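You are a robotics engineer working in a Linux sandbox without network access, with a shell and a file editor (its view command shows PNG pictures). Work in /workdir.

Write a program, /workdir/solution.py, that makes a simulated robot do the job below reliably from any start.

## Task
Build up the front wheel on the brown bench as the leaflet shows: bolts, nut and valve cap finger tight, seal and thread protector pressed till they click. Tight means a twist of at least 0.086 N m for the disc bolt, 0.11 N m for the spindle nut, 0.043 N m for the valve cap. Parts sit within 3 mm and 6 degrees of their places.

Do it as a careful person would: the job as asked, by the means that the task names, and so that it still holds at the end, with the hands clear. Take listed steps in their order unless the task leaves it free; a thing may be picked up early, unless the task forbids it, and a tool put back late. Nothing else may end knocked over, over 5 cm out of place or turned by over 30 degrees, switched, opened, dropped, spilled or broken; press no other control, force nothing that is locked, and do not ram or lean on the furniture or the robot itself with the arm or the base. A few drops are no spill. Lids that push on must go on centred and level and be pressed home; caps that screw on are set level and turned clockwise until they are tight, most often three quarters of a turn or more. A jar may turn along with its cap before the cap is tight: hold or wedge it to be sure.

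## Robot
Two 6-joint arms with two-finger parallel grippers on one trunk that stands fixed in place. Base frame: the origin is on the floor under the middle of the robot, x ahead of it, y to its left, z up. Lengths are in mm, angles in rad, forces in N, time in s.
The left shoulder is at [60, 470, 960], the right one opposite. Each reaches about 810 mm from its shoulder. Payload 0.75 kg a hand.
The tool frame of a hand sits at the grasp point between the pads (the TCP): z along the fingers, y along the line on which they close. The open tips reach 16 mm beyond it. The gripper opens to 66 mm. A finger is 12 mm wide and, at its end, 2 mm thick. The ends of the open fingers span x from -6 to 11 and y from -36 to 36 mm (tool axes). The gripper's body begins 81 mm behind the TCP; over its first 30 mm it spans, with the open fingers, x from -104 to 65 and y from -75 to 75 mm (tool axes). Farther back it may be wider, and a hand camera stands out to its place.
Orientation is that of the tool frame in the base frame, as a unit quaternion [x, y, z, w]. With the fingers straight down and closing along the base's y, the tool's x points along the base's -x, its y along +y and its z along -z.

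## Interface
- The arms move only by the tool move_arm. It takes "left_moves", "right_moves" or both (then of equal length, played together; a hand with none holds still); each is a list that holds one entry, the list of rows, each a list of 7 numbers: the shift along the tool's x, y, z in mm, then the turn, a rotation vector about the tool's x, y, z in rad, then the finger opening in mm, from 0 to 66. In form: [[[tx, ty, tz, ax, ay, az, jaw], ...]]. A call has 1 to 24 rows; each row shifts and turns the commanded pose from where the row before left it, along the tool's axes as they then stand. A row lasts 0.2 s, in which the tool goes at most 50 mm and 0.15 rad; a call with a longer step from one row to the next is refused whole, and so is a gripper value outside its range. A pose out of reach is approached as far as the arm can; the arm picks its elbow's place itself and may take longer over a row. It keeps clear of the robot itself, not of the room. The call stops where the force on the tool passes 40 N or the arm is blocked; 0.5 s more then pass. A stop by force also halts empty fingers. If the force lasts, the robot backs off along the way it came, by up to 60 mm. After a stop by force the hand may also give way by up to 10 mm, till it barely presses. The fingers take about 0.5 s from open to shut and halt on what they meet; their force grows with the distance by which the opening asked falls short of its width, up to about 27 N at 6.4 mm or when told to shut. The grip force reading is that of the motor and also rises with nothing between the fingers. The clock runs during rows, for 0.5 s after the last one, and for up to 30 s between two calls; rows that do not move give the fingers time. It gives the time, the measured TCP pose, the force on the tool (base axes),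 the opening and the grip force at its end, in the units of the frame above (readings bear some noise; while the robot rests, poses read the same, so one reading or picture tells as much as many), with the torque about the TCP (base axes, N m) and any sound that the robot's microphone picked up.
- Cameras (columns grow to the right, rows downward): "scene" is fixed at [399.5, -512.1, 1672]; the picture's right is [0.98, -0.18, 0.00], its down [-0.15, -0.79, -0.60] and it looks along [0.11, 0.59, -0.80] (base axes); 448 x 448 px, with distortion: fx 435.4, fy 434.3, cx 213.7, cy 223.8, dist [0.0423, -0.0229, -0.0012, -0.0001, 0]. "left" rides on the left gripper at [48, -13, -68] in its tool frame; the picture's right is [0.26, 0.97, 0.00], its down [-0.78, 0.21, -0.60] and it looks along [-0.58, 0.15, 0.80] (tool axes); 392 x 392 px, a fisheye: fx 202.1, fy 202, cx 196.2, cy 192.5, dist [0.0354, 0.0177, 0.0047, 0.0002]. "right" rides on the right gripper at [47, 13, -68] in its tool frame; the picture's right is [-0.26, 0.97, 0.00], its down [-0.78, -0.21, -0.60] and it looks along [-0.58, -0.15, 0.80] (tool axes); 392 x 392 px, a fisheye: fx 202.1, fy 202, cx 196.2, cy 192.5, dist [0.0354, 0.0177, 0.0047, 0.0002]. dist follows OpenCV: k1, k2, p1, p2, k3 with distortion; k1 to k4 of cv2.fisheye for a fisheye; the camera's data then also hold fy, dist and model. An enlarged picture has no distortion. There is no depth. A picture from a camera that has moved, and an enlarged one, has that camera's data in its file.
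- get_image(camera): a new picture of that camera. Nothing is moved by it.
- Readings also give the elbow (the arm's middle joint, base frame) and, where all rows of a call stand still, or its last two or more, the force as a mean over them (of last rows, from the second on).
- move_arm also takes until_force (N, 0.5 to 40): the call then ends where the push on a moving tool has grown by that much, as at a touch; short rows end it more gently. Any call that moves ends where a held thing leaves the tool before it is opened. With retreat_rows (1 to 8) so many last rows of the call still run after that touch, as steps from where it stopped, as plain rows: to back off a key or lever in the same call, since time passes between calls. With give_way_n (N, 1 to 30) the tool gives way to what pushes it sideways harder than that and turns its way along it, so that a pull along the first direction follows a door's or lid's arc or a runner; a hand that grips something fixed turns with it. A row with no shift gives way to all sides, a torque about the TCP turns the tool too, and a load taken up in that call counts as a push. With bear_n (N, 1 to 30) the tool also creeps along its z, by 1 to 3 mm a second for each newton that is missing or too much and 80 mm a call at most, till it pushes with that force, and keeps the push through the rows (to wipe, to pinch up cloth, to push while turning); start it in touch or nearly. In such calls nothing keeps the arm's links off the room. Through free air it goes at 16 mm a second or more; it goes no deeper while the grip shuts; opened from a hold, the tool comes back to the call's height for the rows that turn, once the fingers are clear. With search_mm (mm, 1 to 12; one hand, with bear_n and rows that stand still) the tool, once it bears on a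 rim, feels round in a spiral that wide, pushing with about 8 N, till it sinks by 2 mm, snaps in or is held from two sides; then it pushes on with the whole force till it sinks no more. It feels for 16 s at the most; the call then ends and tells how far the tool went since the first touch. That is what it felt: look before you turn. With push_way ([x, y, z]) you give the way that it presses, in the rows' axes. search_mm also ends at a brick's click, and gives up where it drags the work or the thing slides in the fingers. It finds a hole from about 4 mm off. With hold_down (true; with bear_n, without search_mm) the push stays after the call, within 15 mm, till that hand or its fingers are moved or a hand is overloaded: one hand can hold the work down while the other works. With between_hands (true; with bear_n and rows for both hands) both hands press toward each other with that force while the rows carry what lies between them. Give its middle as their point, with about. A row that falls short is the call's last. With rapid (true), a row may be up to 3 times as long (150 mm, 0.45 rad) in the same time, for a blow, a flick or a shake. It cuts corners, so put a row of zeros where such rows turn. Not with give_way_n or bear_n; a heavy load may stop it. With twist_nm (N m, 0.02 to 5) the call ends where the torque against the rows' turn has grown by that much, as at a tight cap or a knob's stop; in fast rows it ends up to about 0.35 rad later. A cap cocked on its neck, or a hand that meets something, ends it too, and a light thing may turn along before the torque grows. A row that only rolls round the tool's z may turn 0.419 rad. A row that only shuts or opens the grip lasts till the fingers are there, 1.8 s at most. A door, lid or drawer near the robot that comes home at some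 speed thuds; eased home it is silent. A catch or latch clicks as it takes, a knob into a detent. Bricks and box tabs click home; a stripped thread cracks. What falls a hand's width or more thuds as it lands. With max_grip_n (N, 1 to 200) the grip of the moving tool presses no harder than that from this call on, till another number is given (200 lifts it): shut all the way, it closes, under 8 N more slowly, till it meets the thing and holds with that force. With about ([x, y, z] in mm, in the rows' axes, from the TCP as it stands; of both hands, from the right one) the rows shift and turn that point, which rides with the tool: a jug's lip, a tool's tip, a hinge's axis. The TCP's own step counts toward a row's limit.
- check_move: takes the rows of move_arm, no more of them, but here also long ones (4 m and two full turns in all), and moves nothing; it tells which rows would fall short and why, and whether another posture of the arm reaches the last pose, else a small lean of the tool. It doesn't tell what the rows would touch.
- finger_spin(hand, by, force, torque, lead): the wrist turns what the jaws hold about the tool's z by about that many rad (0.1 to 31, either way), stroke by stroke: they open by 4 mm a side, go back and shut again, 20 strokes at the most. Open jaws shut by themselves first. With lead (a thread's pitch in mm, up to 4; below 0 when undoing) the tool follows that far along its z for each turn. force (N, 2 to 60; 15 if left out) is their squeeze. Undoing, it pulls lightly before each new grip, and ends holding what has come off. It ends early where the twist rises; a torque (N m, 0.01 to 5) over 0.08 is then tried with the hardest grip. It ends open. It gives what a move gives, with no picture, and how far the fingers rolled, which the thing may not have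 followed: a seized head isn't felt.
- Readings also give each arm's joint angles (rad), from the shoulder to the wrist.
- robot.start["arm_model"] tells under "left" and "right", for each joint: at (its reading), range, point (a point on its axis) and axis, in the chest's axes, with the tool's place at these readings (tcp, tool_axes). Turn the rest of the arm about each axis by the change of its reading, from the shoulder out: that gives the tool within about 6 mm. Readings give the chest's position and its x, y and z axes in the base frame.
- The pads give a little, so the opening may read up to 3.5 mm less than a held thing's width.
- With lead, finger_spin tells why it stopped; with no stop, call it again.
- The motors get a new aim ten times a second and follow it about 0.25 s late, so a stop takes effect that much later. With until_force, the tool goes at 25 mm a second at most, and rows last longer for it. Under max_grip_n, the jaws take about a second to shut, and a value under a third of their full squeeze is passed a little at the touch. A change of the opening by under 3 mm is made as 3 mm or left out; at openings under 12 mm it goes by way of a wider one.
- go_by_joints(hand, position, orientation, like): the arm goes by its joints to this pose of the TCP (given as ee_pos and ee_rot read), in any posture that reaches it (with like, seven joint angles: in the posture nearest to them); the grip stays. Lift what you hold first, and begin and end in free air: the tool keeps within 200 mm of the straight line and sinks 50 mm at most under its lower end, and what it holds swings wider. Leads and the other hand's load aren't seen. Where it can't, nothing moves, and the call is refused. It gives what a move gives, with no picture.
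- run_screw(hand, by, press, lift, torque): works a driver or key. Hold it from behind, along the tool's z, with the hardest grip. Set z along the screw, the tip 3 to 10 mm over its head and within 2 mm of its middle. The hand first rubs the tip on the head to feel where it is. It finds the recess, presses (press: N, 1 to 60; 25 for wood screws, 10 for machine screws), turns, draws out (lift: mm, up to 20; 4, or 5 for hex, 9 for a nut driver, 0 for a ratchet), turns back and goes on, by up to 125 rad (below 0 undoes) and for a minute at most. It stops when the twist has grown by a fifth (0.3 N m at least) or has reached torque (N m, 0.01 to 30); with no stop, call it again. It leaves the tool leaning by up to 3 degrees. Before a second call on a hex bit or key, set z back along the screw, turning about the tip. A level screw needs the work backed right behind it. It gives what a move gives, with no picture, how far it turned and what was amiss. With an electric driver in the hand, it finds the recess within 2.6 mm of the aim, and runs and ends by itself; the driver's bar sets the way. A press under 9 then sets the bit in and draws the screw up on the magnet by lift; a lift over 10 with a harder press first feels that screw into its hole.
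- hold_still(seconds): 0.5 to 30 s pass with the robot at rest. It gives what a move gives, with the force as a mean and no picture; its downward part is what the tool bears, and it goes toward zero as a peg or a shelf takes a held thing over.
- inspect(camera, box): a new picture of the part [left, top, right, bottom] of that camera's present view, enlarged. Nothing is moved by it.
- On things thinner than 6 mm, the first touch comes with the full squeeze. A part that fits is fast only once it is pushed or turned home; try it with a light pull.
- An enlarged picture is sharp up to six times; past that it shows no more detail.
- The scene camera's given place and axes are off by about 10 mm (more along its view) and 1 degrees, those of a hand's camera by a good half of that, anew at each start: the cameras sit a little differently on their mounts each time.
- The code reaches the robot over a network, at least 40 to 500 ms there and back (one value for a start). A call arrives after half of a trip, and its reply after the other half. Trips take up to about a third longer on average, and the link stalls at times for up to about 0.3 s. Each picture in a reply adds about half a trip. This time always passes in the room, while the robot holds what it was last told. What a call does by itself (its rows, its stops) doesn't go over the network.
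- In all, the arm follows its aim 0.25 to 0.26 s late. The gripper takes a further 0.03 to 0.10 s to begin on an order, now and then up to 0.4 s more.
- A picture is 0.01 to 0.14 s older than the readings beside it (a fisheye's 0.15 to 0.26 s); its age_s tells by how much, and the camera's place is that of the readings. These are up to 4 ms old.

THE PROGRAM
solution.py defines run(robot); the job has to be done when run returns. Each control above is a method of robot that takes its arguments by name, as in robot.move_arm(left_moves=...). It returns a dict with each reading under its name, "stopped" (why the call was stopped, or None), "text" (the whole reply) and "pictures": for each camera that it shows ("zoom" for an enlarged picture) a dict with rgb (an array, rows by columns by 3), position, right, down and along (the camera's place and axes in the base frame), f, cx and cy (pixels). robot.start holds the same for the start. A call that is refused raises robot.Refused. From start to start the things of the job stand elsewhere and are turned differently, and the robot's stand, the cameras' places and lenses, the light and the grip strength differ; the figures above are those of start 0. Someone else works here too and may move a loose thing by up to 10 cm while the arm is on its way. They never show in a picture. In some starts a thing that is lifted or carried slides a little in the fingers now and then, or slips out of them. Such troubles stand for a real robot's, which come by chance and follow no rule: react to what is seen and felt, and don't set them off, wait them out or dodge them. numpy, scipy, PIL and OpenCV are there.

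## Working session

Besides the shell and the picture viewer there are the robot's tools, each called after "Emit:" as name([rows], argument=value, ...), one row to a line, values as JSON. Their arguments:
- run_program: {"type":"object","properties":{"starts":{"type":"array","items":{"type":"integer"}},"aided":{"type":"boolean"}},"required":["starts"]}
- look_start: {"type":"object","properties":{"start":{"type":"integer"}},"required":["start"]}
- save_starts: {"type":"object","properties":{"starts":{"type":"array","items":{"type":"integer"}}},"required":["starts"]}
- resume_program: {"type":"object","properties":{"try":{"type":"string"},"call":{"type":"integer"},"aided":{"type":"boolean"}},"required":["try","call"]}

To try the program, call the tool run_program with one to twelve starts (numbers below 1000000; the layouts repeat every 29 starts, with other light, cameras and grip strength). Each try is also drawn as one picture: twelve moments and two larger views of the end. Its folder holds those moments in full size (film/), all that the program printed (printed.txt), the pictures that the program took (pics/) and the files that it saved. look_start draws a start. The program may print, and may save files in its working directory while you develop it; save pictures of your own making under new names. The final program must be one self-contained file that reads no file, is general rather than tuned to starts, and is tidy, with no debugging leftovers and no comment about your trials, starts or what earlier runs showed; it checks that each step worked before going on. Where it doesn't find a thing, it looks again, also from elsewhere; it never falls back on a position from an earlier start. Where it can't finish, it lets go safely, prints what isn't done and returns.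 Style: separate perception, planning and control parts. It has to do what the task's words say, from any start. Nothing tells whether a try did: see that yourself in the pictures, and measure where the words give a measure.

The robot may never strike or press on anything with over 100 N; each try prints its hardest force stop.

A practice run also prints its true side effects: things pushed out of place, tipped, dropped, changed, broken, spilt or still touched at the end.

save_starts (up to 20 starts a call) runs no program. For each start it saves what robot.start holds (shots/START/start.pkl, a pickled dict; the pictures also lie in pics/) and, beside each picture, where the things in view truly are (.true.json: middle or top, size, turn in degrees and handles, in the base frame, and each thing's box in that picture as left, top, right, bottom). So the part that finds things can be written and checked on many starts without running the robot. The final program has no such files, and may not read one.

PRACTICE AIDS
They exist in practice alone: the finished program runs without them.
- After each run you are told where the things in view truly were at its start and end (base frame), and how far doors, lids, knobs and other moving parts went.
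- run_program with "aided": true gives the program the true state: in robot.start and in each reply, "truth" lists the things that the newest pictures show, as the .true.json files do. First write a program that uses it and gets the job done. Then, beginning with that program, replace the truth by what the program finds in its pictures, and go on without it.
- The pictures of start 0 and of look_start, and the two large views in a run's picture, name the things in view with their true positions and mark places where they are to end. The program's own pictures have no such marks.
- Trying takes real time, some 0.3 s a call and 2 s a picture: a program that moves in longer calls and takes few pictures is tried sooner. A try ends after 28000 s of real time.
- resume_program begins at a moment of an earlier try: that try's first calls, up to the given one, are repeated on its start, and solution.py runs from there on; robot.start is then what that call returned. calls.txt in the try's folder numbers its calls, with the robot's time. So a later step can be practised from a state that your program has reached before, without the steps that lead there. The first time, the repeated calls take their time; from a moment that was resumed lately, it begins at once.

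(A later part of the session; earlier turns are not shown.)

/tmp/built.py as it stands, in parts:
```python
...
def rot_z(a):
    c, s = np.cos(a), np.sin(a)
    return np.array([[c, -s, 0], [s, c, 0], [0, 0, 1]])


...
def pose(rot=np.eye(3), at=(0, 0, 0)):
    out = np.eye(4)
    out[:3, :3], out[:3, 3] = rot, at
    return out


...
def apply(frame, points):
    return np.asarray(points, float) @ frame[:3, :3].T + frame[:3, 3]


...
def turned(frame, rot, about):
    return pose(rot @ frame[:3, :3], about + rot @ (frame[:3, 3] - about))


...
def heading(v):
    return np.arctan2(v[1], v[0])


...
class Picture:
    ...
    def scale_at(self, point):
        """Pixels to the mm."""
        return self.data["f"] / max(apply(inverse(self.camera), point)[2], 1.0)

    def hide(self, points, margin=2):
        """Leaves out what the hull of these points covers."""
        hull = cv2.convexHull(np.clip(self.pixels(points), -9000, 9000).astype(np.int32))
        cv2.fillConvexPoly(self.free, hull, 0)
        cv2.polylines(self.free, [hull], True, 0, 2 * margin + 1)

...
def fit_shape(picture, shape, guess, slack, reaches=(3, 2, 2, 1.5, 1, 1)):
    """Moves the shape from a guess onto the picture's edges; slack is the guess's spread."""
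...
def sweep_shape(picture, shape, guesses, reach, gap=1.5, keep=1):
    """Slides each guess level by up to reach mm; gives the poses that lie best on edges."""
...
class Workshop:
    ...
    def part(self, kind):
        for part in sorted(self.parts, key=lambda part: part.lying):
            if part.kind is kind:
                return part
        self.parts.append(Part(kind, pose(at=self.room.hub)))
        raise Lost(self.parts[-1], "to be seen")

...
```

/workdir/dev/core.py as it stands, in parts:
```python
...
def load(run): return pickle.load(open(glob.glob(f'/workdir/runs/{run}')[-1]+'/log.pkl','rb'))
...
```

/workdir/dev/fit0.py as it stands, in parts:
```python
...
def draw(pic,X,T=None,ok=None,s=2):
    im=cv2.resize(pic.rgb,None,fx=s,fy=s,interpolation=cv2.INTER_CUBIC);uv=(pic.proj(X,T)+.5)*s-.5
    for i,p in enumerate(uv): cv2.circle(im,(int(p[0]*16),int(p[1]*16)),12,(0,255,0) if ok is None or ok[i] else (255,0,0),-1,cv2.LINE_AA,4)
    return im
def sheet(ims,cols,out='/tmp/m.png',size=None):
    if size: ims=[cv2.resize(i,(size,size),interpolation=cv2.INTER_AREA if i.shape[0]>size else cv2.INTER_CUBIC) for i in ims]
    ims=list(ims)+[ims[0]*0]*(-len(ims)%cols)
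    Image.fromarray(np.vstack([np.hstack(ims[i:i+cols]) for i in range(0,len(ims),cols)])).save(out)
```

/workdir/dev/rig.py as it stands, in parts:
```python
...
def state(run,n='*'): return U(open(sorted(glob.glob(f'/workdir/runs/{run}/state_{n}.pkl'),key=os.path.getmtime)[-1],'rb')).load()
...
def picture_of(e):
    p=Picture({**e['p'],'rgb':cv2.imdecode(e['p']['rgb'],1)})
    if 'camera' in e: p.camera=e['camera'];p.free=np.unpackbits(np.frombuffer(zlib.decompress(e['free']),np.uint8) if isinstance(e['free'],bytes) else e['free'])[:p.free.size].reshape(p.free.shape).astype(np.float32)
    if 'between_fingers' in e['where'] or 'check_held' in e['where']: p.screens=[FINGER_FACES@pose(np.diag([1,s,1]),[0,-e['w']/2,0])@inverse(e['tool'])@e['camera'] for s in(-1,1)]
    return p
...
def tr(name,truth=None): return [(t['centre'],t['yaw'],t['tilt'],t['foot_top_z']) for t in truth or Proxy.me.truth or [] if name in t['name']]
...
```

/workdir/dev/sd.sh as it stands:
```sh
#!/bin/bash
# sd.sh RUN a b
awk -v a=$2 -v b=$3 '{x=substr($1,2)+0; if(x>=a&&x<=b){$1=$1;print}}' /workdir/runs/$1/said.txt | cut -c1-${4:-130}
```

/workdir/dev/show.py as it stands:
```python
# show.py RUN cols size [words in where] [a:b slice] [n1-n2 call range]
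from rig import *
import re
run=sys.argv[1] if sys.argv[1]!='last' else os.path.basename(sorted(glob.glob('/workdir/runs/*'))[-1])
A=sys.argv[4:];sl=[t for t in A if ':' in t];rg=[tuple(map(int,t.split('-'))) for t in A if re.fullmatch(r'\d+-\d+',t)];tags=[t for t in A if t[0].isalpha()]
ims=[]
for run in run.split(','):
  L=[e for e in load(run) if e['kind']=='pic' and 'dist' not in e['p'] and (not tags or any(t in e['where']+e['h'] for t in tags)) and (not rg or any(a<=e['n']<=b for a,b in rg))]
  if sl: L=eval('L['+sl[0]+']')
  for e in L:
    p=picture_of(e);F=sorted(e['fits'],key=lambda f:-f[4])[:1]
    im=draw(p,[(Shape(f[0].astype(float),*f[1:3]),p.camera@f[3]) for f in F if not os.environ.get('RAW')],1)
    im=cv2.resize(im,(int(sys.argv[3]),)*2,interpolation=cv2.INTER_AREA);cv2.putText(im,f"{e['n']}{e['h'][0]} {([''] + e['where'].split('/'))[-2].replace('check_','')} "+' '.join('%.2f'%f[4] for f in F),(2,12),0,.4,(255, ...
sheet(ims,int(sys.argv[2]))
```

```bash
cd /workdir/dev; cat rig.py | head -150; ./sd.sh 061_start12 100 330 | grep -v glance | head -60
```

```text
"""dev harness: logs calls, pictures and fits; checkpoints"""
from core import *
import core, zlib, io, traceback
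LOG=[];KINDS={'tube':TUBE,'bearing':BEARING,'seal':SEAL,'bolt':BOLT,'collar':COLLAR,'washer':WASHER,'nut':NUT,'cap':CAP,'protector':PROTECTOR}
def start_no(): return int(''.join(ch for ch in os.getcwd().split('start')[-1].split('_')[0] if ch.isdigit()))
def where():
    f=sys._getframe(2);n=[]
    while f and f.f_code.co_name!='run': n.append(f.f_code.co_name);f=f.f_back
    return '/'.join(x for x in n[::-1] if x not in('send','command','follow','approach','<lambda>','call','logged'))
class Proxy:
    def __init__(s,robot,n=0): s._r,s.n,s.start,s.Refused,s.t=robot,n,robot.start,robot.Refused,robot.start.get('time_s',0);Proxy.me=s
    def __getattr__(s,name):
        def call(**k):
            s.n+=1;w=where()
            try: r=getattr(s._r,name)(**k)
            except s.Refused as e: LOG.append(dict(kind='refused',n=s.n,t=s.t,where=w,text=str(e)));say('refused',w[-40:],str(e)[:90]);raise
            s.t=r.get('time_s',s.t);s.truth=r.get('truth');s.reply=r
            if name in('inspect','get_image'):
                d=list(r['pictures'].values())[0];LOG.append(dict(kind='pic',n=s.n,t=s.t,where=w,h=k['camera'],id=id(d['rgb']),p={**d,'rgb':cv2.imencode('.jpg',d['rgb'],[cv2.IMWRITE_JPEG_QUALITY,92])[1]},truth=s.truth,fits=[]))
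            else:
                LOG.append(dict(kind='move',n=s.n,t=s.t,where=w,name=name,args=k,r={a:b for a,b in r.items() if a not in('pictures','truth','text')}))
                if r['stopped'] or r.get('heard'): say('>>',w[-40:],str(r['stopped'])[:80],r.get('heard') or '')
            return r
        return call
def say(*a,loud=False):
    t=f'[{Proxy.me.n} {Proxy.me.t:.0f}s] '+' '.join('%.2f'%x if isinstance(x,float) else str(x) for x in a)
    open('said.txt','a').write(t+'\n')
    if loud or a[0]=='CHECKPOINT': print(t)
core.say=say
def entry(picture): return next((e for e in LOG[::-1] if e.get('id')==id(picture.rgb)),None)
_ss=core.search_shape
def _search(picture,shape,*a,**k):
    f=_ss(picture,shape,*a,**k);e=entry(picture)
    if e is None: e=dict(kind='pic',n=Proxy.me.n,t=Proxy.me.t,where='check_fingers/x',h='x',p={**picture.data,'rgb':cv2.imencode('.png',picture.rgb)[1]},fits=[]) if hasattr(Proxy,'me') else {};LOG.append(e)
    if e: e['fits'].append((shape.edges.astype(np.float32),shape.walls,shape.solids,f.from_camera,f.support,f.in_view))
    return f
core.search_shape=search_shape=_search
_fh=core.fit_held
def _held(picture,shape,tool,hold):
    f=_fh(picture,shape,tool,hold);e=entry(picture)
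    if e: e['fits'].append((shape.edges.astype(np.float32),shape.walls,shape.solids,f.from_camera,f.support,f.in_view));e.update(hold=hold)
    return f
core.fit_held=_held
_look=Eye.look
def logged(s,X,*a,**k):
    p=_look(s,X,*a,**k);entry(p).update(camera=p.camera,free=zlib.compress(np.packbits(p.free>.5).tobytes()),w=s.arm.width,tool=s.arm.tool,at=np.array(X));return p
Eye.look=logged
_read=Arm.read
def read(s,r):
    if s.side+'_ee_pos' not in r: r=s.robot.hold_still(seconds=.5)
    _read(s,r)
    if LOG and LOG[-1]['kind']=='move' and hasattr(s,'goal'): LOG[-1].update(h=s.side,tool=s.tool,goal=s.goal,q=s.joints,aim=s.linkage.joints(s.aim),lag=s.lag.copy(),push=s.push.copy())
    return r
Arm.read=read
class P(pickle.Pickler):
    def persistent_id(s,o): return 'robot' if isinstance(o,Proxy) else o.name if isinstance(o,Kind) else None
class U(pickle.Unpickler):
    def persistent_load(s,i): return getattr(Proxy,'me',None) if i=='robot' else next(k for k in vars(core).values() if isinstance(k,Kind) and k.name==i)
def checkpoint(shop,name):
    shop.left.arm.wait();P(open(f'state_{Proxy.me.n}.pkl','wb')).dump(shop);say('CHECKPOINT',name)
def state(run,n='*'): return U(open(sorted(glob.glob(f'/workdir/runs/{run}/state_{n}.pkl'),key=os.path.getmtime)[-1],'rb')).load()
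def restore(run,n): Proxy.me.n=n;return state(run,n)
def guarded(f):
    def run(robot):
        t0=time.process_time()
        try: f(Proxy(robot))
        except Exception: say(' < '.join(f'{f.name}:{f.lineno}' for f in traceback.extract_tb(sys.exc_info()[2])[:0:-1]),repr(sys.exc_info()[1]),loud=True)
        pickle.dump(LOG,open('log.pkl','wb'));say('end; cpu',round(time.process_time()-t0))
    return run
def picture_of(e):
    p=Picture({**e['p'],'rgb':cv2.imdecode(e['p']['rgb'],1)})
    if 'camera' in e: p.camera=e['camera'];p.free=np.unpackbits(np.frombuffer(zlib.decompress(e['free']),np.uint8) if isinstance(e['free'],bytes) else e['free'])[:p.free.size].reshape(p.free.shape).astype(np.float32)
    if 'between_fingers' in e['where'] or 'check_held' in e['where']: p.screens=[FINGER_FACES@pose(np.diag([1,s,1]),[0,-e['w']/2,0])@inverse(e['tool'])@e['camera'] for s in(-1,1)]
    return p
def kind_of(name): return next((k for n,k in KINDS.items() if name.endswith(n)),None)
def true_parts(st): return [Part(kind_of(t['name']),pose(rot_z((t['yaw']+90)*DEG),[*t['centre'][:2],{BOLT:746,WASHER:754}.get(kind_of(t['name']),740)])) for n,t in things(st) if kind_of(t['name'])]
def things(st):
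    from plan1 import things;return things(st%29)
def tr(name,truth=None): return [(t['centre'],t['yaw'],t['tilt'],t['foot_top_z']) for t in truth or Proxy.me.truth or [] if name in t['name']]
def scene(X,radius):
    sc=Picture(pickle.load(open(f'/workdir/shots/{start_no()%29}/start.pkl','rb'))['pictures']['scene']);X=np.array(X,float)
    hw=max(sc.scale_at(X)*radius,20);uv=np.clip(sc.pixels(X),hw,448-hw);Proxy.me.inspect(camera='scene',box=[int(v) for v in (*(uv-hw),*(uv+hw))])
def true_room(st):
    room=Room();room.wheel=pose(at=[*HUBS[st%29],865.]);hub=room.hub;parts=true_parts(st)
    for p in parts: room.note(p)
    room.posts['hub']=[(*hub[:2],50,869),(*hub[:2],6,910),(hub[0]-171.4,hub[1]-15,4,877.2)]
    return room,hub,parts
def checkpoint(shop,name):
    shop.left.arm.wait();shop.stage=name;shop.t=Proxy.me.t;P(open(f'state_{Proxy.me.n}.pkl','wb')).dump(shop);say('cp',name);print(f'{name}@{Proxy.me.n}',end=' ')
def auto(robot):
    """the workshop of the checkpoint at which this try resumes, or a new one"""
    if robot.start['time_s']<1: shop=Workshop(robot);shop.stage=None;return shop
    for f in sorted(glob.glob(f'/workdir/runs/0[4-9]*_start{start_no()}/state_*.pkl')+glob.glob(f'/workdir/runs/[1-9]*_start{start_no()}/state_*.pkl'))[::-1]:
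        shop=U(open(f,'rb')).load()
        if np.abs(shop.left.arm.posture-robot.start['left_joint angles']).max()<.01 and abs(getattr(shop,'t',0)-robot.start['time_s'])<.6:
            robot.n=int(f.split('_')[-1][:-4]);return shop
def stages(shop,steps):
    names=[None]+[n for n,_ in steps]
    for n,f in steps[names.index(shop.stage):]:
        for k in range(3):
            try: f();break
            except Lost as e:
                say('TROUBLE',n,e,loud=True)
                if k==2: raise
                shop.recover(e)
        checkpoint(shop,n)
_say=say
def say(*a,loud=False):
    if a[0]=='TROUBLE':
        a=a+('@'+'<'.join(f.name for f in traceback.extract_tb(a[1].__traceback__)[:0:-1][:4]),);say.n=getattr(say,'n',0)+1
        pickle.dump(LOG,open('log.pkl','wb'))
        if say.n>int(open('/workdir/dev/maxtrouble').read()): _say(*a,loud=True);raise RuntimeError('dev stop')
    if a[0]=='height': a=a+([(t[3][0],t[1]) for t in tr(a[1].split()[-1]) if t[3][0]>780],)
    _say(*a,loud=loud)
core.say=say
[207 301s] lying? short collar [ 370.82 -106.79 750.5 ] 0.53 1.00
[223 320s] lying? short collar [ 282.39 -347.02 750.5 ] 0.71 1.00
[243 341s] found again short collar [ 282.35 -349.98 750.5 ] True
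[243 341s] truth [([368.0, -106.0, 751.0], -120.0, 90, [737.0, 764.0])]
[243 341s] relay short collar right 6.83
[255 356s] took short collar 0.00
[256 359s] TROUBLE the short collar isn't in the fingers @check_grip<take<ready_to_raise<ferry
[278 391s] lying? short collar [ 282.01 -347.04 750.5 ] 0.70 1.00
[299 406s] lying? short collar [ 370.95 -106.67 750.5 ] 0.50 1.00
[302 411s] found again short collar [ 281.93 -349.98 750.5 ] True
[302 411s] relay short collar right 6.83
[314 426s] took short collar 0.00
[315 429s] TROUBLE the short collar isn't in the fingers @check_grip<take<ready_to_raise<ferry
```

```bash
cd /workdir/dev; ./sd.sh 061_start18 60 330 | grep -v glance | head -20; python3 show.py 061_start12 4 300 207-207 223-223 245-256 299-299; cp /tmp/m.png /tmp/m1.png;  grep -h "lying?" ../runs/061_*/said.txt | awk '{print $4,$5, $(NF-1)}' | sort | awk '{k=$1" "$2; a[k]=a[k]" "$3} END{for(k in a)print k":"a[k]}'
```

```text
[98 156s] took short collar 19.70
[125 203s] lying? short collar [ 281.9 -350.54 750.5 ] 0.71 1.00
[151 224s] lying? short collar [ 473.97 -154.75 750.5 ] 0.66 1.00
[156 227s] lying? short collar [ 473.26 -156.15 750.5 ] 0.55 1.00
[156 227s] found again short collar [ 281.86 -353.18 750.5 ] True
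[156 227s] truth [([469.0, -149.0, 751.0], -73.0, 90, [736.0, 765.0])]
[156 227s] relay short collar right 6.83
[170 244s] took short collar 0.00
[171 247s] TROUBLE the short collar isn't in the fingers @check_grip<take<ready_to_raise<ferry
[187 277s] lying? short collar [ 281.8 -351.1 750.5] 0.72 1.00
[218 298s] lying? short collar [ 473.72 -154.98 750.5 ] 0.69 1.00
[223 303s] found again short collar [ 281.67 -353.55 750.5 ] True
[223 303s] relay short collar right 6.83
[235 318s] took short collar 0.00
[236 320s] TROUBLE the short collar isn't in the fingers @check_grip<take<ready_to_raise<ferry
[253 351s] lying? short collar [ 281.89 -350.37 750.5 ] 0.71 1.00
[281 372s] lying? short collar [ 473.79 -154.86 750.5 ] 0.69 1.00
[286 376s] found again short collar [ 281.75 -352.92 750.5 ] True
[286 376s] relay short collar right 6.83
[298 391s] took short collar 0.00
disc bolt: 0.37 0.37 0.38 0.38 0.38 0.39 0.40 0.41 0.41 0.42 0.42 0.44 0.45 0.47 0.51 0.74 0.81 0.92 0.94 0.95 0.96 0.97 0.97 0.97 0.98
valve cap: 0.49 0.51 0.52 0.53 0.54 0.54 0.71 0.77 0.78 0.79 0.87 0.92 0.96 0.98
thread protector: 0.41 0.43 0.49 0.50 0.51 0.52 0.54 0.61
distance tube: 0.32 0.48 0.62 0.65 0.86
short collar: 0.24 0.35 0.38 0.48 0.50 0.53 0.55 0.60 0.62 0.63 0.66 0.66 0.67 0.69 0.69 0.70 0.70 0.70 0.70 0.70 0.70 0.70 0.71 0.71 0.71 0.71 0.72 0.72 0.72
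```

View /tmp/m1.png

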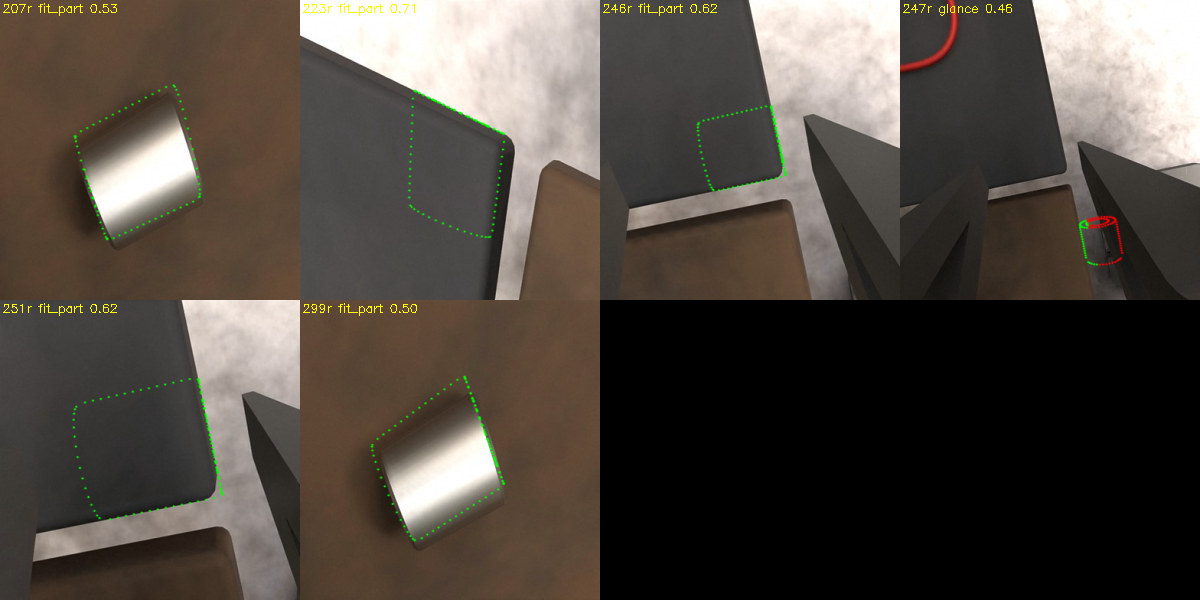

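```bash
cd /workdir/dev; python3 - <<'EOF'
from rig import *
L=load('061_start25');e=[e for e in L if e['n']==264][0];p=picture_of(e)
print(e['at'],e['w'],p.size,p.scale_at(e['at']))
shop=state('061_start25');part=[q for q in shop.parts if q.lying][0];print(part.middle,heading(part.pose[:3,2])/DEG,tr('bolt',e['truth']))
G=[turned(part.pose, rot_z(turn * DEG), part.middle) for turn in range(-16,17,8)]
for s in sweep_shape(p,LYING[BOLT].shape,G,22,2.,2): print(s[:3,3]-part.place,fit_shape(p,LYING[BOLT].shape,s,TOPPLED).support)
im=(p.rgb*(0.4+0.6*p.free[...,None])).astype(np.uint8)
sheet([im,draw(p,[(LYING[BOLT].shape,part.pose)],1)],2)
EOF
./sd.sh 061_start7 200 900 | grep -v glance | grep -i -A12 "took valve" | head -50
```

```text
[ 353.92 -116.72  748.8 ] 26.0 392 4.185739972932897
[ 353.92 -116.72  748.8 ] -62.008997075196554 [([351.0, -120.0, 749.0], 27.0, 103, [738.0, 759.0]), ([356.0, -193.0, 758.0], -87.0, 0, [746.0, 770.0]), ([396.0, -191.0, 758.0], -87.0, 0, [746.0, 770.0]), ([436.0, -189.0, 758.0], -87.0, 0, [746.0, 770.0]), ([376.0, -192.0, 750.0], -87.0, 0, [740.0, 760.0])]
[ 10.6  -18.26   0.  ] 0.11504424778761062
[ 10.74 -18.14   0.  ] 0.13043478260869565
[ 10.08 -18.44   0.  ] 0.14655172413793102
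[  9.03 -19.01   0.  ] 0.13043478260869565
[ 11.43 -17.92   0.  ] 0.10714285714285714
[ 12.23 -17.47   0.  ] 0.15517241379310345
[  9.86 -18.43   0.  ] 0.07547169811320754
[ 12.22 -16.97   0.  ] 0.10619469026548672
[  9.35 -19.32   0.  ] 0.09345794392523364
[ 12.01 -17.46   0.  ] 0.09090909090909091
[210 299s] took valve cap 11.00
[241 341s] lying? valve cap [ 375.19 -113.45 746. ] 0.87 1.00
[254 361s] lying? valve cap [ 376.23 -113.21 746. ] 0.79 1.00
[260 367s] found again valve cap [ 375.28 -113.26 746. ] True
[260 367s] truth [([372.0, -113.0, 746.0], -138.0, 90, [738.0, 755.0])]
[260 367s] relay valve cap right 7.66
[272 382s] took valve cap 11.00
[297 422s] took valve cap 11.00
[305 438s] hold valve cap 11.00 [-0.26 -0.51 4.75 -0.76 1.67 0.03]
[309 443s] put valve cap [0.01 0.33 5.48]
[333 482s] took thread protector 17.80
[387 551s] found again thread protector [340.02 560.12 748. ] False
[387 551s] truth [([338.0, 561.0, 748.0], -76.0, 180, [740.0, 756.0])]
[400 569s] took washer 24.40
[463 639s] found again washer [409.22 -61.68 741.25] False
[463 639s] truth [([405.0, -62.0, 741.0], -130.0, 0, [740.0, 742.0]), ([289.0, -72.0, 749.0], -112.0, 0, [740.0, 758.0])]
[468 650s] TROUBLE no free way to the washer @hover<take<fetch<<lambda>
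[493 693s] took washer 23.80
[497 699s] hold washer 23.80 [-0.26 -0.06 -0.04 0.05 -0.23 0. ]
[501 703s] put washer [0.88 1.56 0.72]
```

View /tmp/m.png

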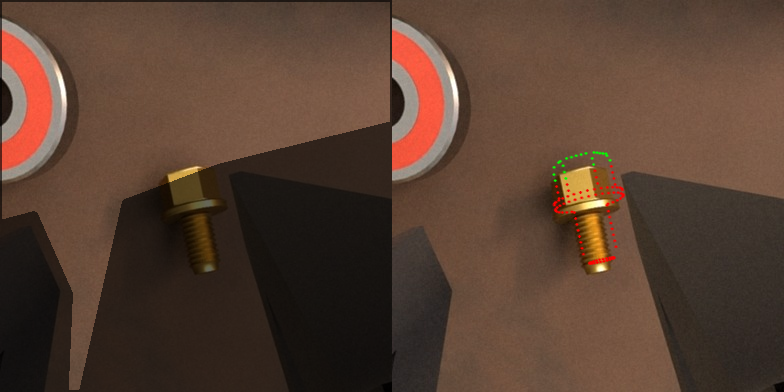

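```bash
cd /workdir/dev; python3 - <<'EOF'
from rig import *
H=np.array([[9, -1, 17], [-3, -1, 17], [9, 3, 17], [26, 4.5, -40], [-35, 0, -70],[30, 37, -40], [-35, 42, -75], [28, 6, -60], [-20, 0, -85]], float)
ims=[]
for r in ['061_start25','061_start7','061_start12','061_start16','061_start20','061_start10']:
    L=[e for e in load(r) if e['kind']=='pic' and 'glance' in e['where'] and e['w']<36]
    for e in [L[0],L[-1]] if L else [e for e in load(r) if e['n'] in (264,320)]:
        p=picture_of(e);old=p.free.copy();p.free[:]=1
        for s in(-1,1): p.hide(apply(e['tool'],(H+[0,e['w']/2,0])*[1,s,1]))
        im=np.clip(p.rgb*1.5,0,255).astype(np.uint8)
        for m,c in((old,(255,0,0)),(p.free,(0,255,0))):
            im[cv2.Canny((m*255).astype(np.uint8),50,100)>0]=c
        ims.append(cv2.resize(im,(290,290),interpolation=cv2.INTER_AREA))
sheet(ims,4)
EOF
cat ../runs/061_start14/printed.txt; ./sd.sh 061_start14 60 900 | grep -v "glance\|lying?" | grep -i -B3 -A5 "tube" | head -30; cat ../src/g_arm.py
```

```text
lying valve cap raised True [([386.0, -76.0, 748.0], 13.0, 0, [740.0, 755.0])]; distance tube FAIL the right arm can't take a pose that the step needs; thread protector FAIL the thread protector isn't where it was; upright washer -> ok; [187 271s] took valve cap 11.10
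[194 286s] hold valve cap 11.10 [-0.08 -0.24 -0.2 0.07 -0.08 0. ]
[200 292s] put valve cap [ 0.37 -0.19 -0.18]
[222 329s] took distance tube 18.00
[235 348s] hold distance tube 18.00 [-0.49 0.11 -0.33 -0.2 -0.2 -0. ]
[239 353s] put distance tube [ 1.8 2.38 -0.39]
[276 401s] took washer 23.70
[426 586s] found again washer [470.65 516.61 741.25] False
[426 586s] truth [([467.0, 519.0, 741.0], -91.0, 0, [740.0, 742.0])]
[444 606s] took washer 23.70
[447 611s] hold washer 23.70 [ 2.19 -0.03 -0.62 -0.16 -1.6 -0.01]
# =====================================================================================
# Control: one soft arm
# =====================================================================================

class Trouble(Exception):
    """A step didn't work."""


class Lost(Trouble):
    """A part isn't where it was thought to be."""

    def __init__(self, part, where):
        super().__init__(f"the {part.kind.name} isn't {where}")
        self.part = part


class Missing(Trouble):
    """A thing isn't to be seen anywhere, so there is no use in trying again."""


class Arm:
    """Moves one hand to true poses, allowing for its joints' friction, sag and give."""
    PLAY = np.array([2.6, 6.5, 5, 2.5, 3, 3]) * 1e-3        # rad by which friction holds joints back
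    DRAG = np.array([1, 1, 0, 5]) * 1e-3                    # more of it, to the N m of the arm's weight
    STICK = np.array([0.6, 1, 1, 0.7, 1, 0.7])              # how much of that outlasts a row
    SAG = np.array([2.35, 1.9, 8, 3]) * 1e-3                # rad to the N m of the arm's weight
    GIVE = np.array([14.5, 4.1, 3.2, 19, 11, 90]) * 1e-3    # rad to the N m of a load
    RUN_UP = np.array([-3, 12, -10, -3, -5, -3]) * 1e-3     # the last motion before a precise stop
    OPEN = 66.0

    def __init__(self, robot, side, calibration, planner):
        self.robot, self.side, self.calibration, self.planner = robot, side, calibration, planner
        self.linkage = planner.linkage
        self.jaw, self.load, self.weight, self.sounds = self.OPEN, (), 0.0, []
        self.lag = np.zeros(6)
        self.read(robot.start)
        self.rest()

    def read(self, reply):
        def reading(name):
            return np.array(reply[f"{self.side}_{name}"], float)

        axes = Rotation.from_quat(reading("ee_rot")).as_matrix()
        self.joints = self.linkage.joints(pose(axes, reading("ee_pos")))
        self.posture, self.force = reading("joint angles"), reading("wrist_force")
        self.width, self.torque = float(reading("gripper_width")), reading("wrist_torque")
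        self.still = False
        if reply.get("heard"):
            self.sounds.append(str(reply["heard"]))
        return reply

    @property
    def tool(self):
        return self.calibration.true_tool(self.side, self.joints)

    def at(self, point=TOE):
        return apply(self.tool, point)

    def send(self, aims, **options):
        """Plays commanded poses as rows; tells why that was stopped, or None."""
        rows, before = [], self.aim
        for aim in aims:
            hop = twist_between(before, aim)
            count = int(max(length(hop[:3]) / 45, length(hop[3:]) / 0.145)) + 1
            for step in poses_between(before, aim, count):
                rows.append((step, [float(v) for v in (*twist_between(before, step), self.jaw)]))
                before = step
        for first in range(0, len(rows), 24):
            batch = rows[first:first + 24]
            self.aim = batch[-1][0]
            moves = {f"{self.side}_moves": [[row for _, row in batch]]}
            reply = self.read(self.robot.move_arm(**moves, **options))
            if reply["stopped"] or "out of reach" in reply["text"]:
                self.rest()
                return reply["stopped"] or "out of reach"
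        return None

    def command(self, aim):
        """Sets the commanded pose outright, which suits only one that is very near."""
        try:
            self.aim, before = aim, self.aim
            self.read(self.robot.go_by_joints(
                hand=self.side, position=aim[:3, 3].tolist(), like=self.posture.tolist(),
                orientation=Rotation.from_matrix(aim[:3, :3]).as_quat().tolist()))
        except self.robot.Refused:
            self.aim = before
            return False
        return True

    def rest(self):
        """Takes the present pose as the commanded one, which a stop leaves unknown."""
        self.goal, self.way, self.push = self.tool, np.zeros(6), np.zeros(3)
        self.aim = self.linkage.tool(self.joints)
        self.command(self.aim_for(self.joints))

    def give(self, q, push, point):
        """How far the joints yield when this point of the hand pushes with that force."""
        levers = self.linkage.jacobian(q, apply(self.linkage.tool(q), point))[:3] / 1000
        return self.GIVE * (push @ levers)

    def aim_for(self, q, point=TOE):
        """The command under which the joints come to these readings, the way they now move."""
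        torques = self.calibration.weight_torques(self.side, q)
        play = self.PLAY + np.r_[0, self.DRAG * np.abs(torques), 0]
        lag = self.lag * (1 if self.weight else (1 + self.way * np.sign(self.RUN_UP)) / 2)
        give = self.give(q, self.push, point)
        if self.weight:
            give += self.give(q, self.weight * UP, np.mean(self.load, 0))
        return self.linkage.tool(q + lag + play * self.way + give - np.r_[0, self.SAG * torques, 0])

    def follow(self, tools, push=(0, 0, 0), point=TOE, opening=None, **options):
        """Takes any new opening and goes through the poses, while the push changes by 5 N a row."""
        start, change = self.push, np.array(push, float) - self.push
        rise = max(1, int(np.ceil(length(change) / 5)))
        aims, before = [], self.calibration.joints_for(self.side, self.goal)
        tools = list(tools) + [tools[-1]] * (rise - len(tools))
        path = [self.calibration.joints_for(self.side, tool) for tool in tools]
        if np.any(path < np.minimum(JOINT_LOW, before) - 0.12) or np.any(path > JOINT_HIGH + 0.1):
            raise Trouble(f"the {self.side} arm can't take a pose that the step needs")
        for row, q in enumerate(path):
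            self.way, before = np.clip(self.STICK * self.way + (q - before) / 0.004, -1, 1), q
            self.push = start + change * min(1, (row + 1) / rise)
            aims.append(self.aim_for(q, point))
        if opening is not None:
            self.jaw, aims = opening, [self.aim] + aims
        self.goal = tools[-1]
        return self.send(aims, **options)

    def move(self, tool, step=12.0, **options):
        """Goes straight, by so many mm a row."""
        hop = twist_between(self.goal, tool)
        count = int(max(length(hop[:3]) / step, length(hop[3:]) / 0.08)) + 1
        return self.follow(poses_between(self.goal, tool, count), **options)

    def shift(self, by, **options):
        return self.move(shifted(self.goal, by), **options)

    def rise(self, height):
        """Goes straight up till the toes are truly this high."""
        for _ in range(4):
            if self.at()[2] < height:
                self.move(self.planner.lifted(self.goal, height + 4 - self.at()[2]), step=8)

    def bear_with(self, stopped, count):
        """Near full stretch the joints' friction alone may pass for a force and stop the arm."""
        if count > 3 or self.joints[2] > 1.15 or "force" not in stopped:
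            raise Trouble(f"the {self.side} arm was {stopped}")

    def travel(self, tool, step=35.0):
        """Goes there round what is in the way."""
        self.lag = 0.7 * self.lag
        for count in range(1, 9):
            stopped = self.follow(self.planner.route(self.goal, tool, max(self.jaw, self.width),
                                                     self.load, step))
            if not stopped:
                return
            self.bear_with(stopped, count)

    def approach(self, tool):
        """Comes to a near pose with each joint on the same side of its friction every time."""
        q = self.calibration.joints_for(self.side, tool)
        self.way = -np.sign(self.RUN_UP)
        stopped = self.send([self.aim_for(q - self.RUN_UP)])
        if stopped:
            return stopped
        self.goal, self.way = tool, np.sign(self.RUN_UP)
        return None if self.command(self.aim_for(q)) else self.send([self.aim_for(q)])

    def is_at(self, tool, point, side, height, slack=1.0):
        miss = self.at(point) - apply(tool, point)
        return max(length(miss[:2]) / side, abs(miss[2]) / height,
                   length(twist_between(self.tool, tool)[3:]) / DEG) < slack

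    def settle(self, tool, point=TOE, side=0.7, height=1.2):
        """Corrects the command, in free air, till the point is about that near to its place."""
        stops, lag = 0, self.lag
        for slack in (1, 1, 1.1, 1.25, 1.4, 1.6, 1.8, 2, 2.5, 3):
            far = length(twist_between(self.goal, tool) * [1, 1, 1, 100, 100, 100]) > 3
            stopped = (far or self.weight or self.push.any()) and self.move(tool, step=8)
            if not (stopped or self.weight or side > 1.3 and self.is_at(tool, point, side, height)):
                stopped = self.approach(tool)
            if stopped:
                stops += 1
                self.bear_with(stopped, stops)
            elif self.is_at(tool, point, side, height, slack):
                return
            else:
                self.learn(0.9 if length(self.at(point) - apply(tool, point)) > 1.5 else 0.5)
        say("unsettled", self.at(point) - apply(tool, point))
        self.lag = lag

    def learn(self, gain):
        miss = self.calibration.joints_for(self.side, self.goal) - self.joints
        self.lag = np.clip(self.lag + gain * miss, -0.025, 0.025)

    def drag(self, tool, point, limit, near=0.4):
        """Pulls a held thing level with a growing force till the point is at its place."""
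        push = np.zeros(3)
        for _ in range(12):
            stopped = self.move(tool, step=3, push=push, point=point)
            miss = (apply(tool, point) - self.at(point))[:2]
            if stopped or length(miss) < near:
                break
            levers = self.linkage.jacobian(self.joints, self.at(point))[:2]
            push[:2] += 700 * np.linalg.solve(levers * self.GIVE @ levers.T, miss)
            push *= min(1, limit / length(push))

    def relax(self):
        """Stops pushing on what the hand touches."""
        self.move(self.tool)

    def grip(self, opening):
        self.jaw = np.clip(opening, 0, self.OPEN)
        self.send([self.aim])
        return self.width

    def wait(self, seconds=0.5):
        self.read(self.robot.hold_still(seconds=seconds))
        self.still = True

    def come_to_rest(self):
        if not self.still:
            self.wait(0.6)
```

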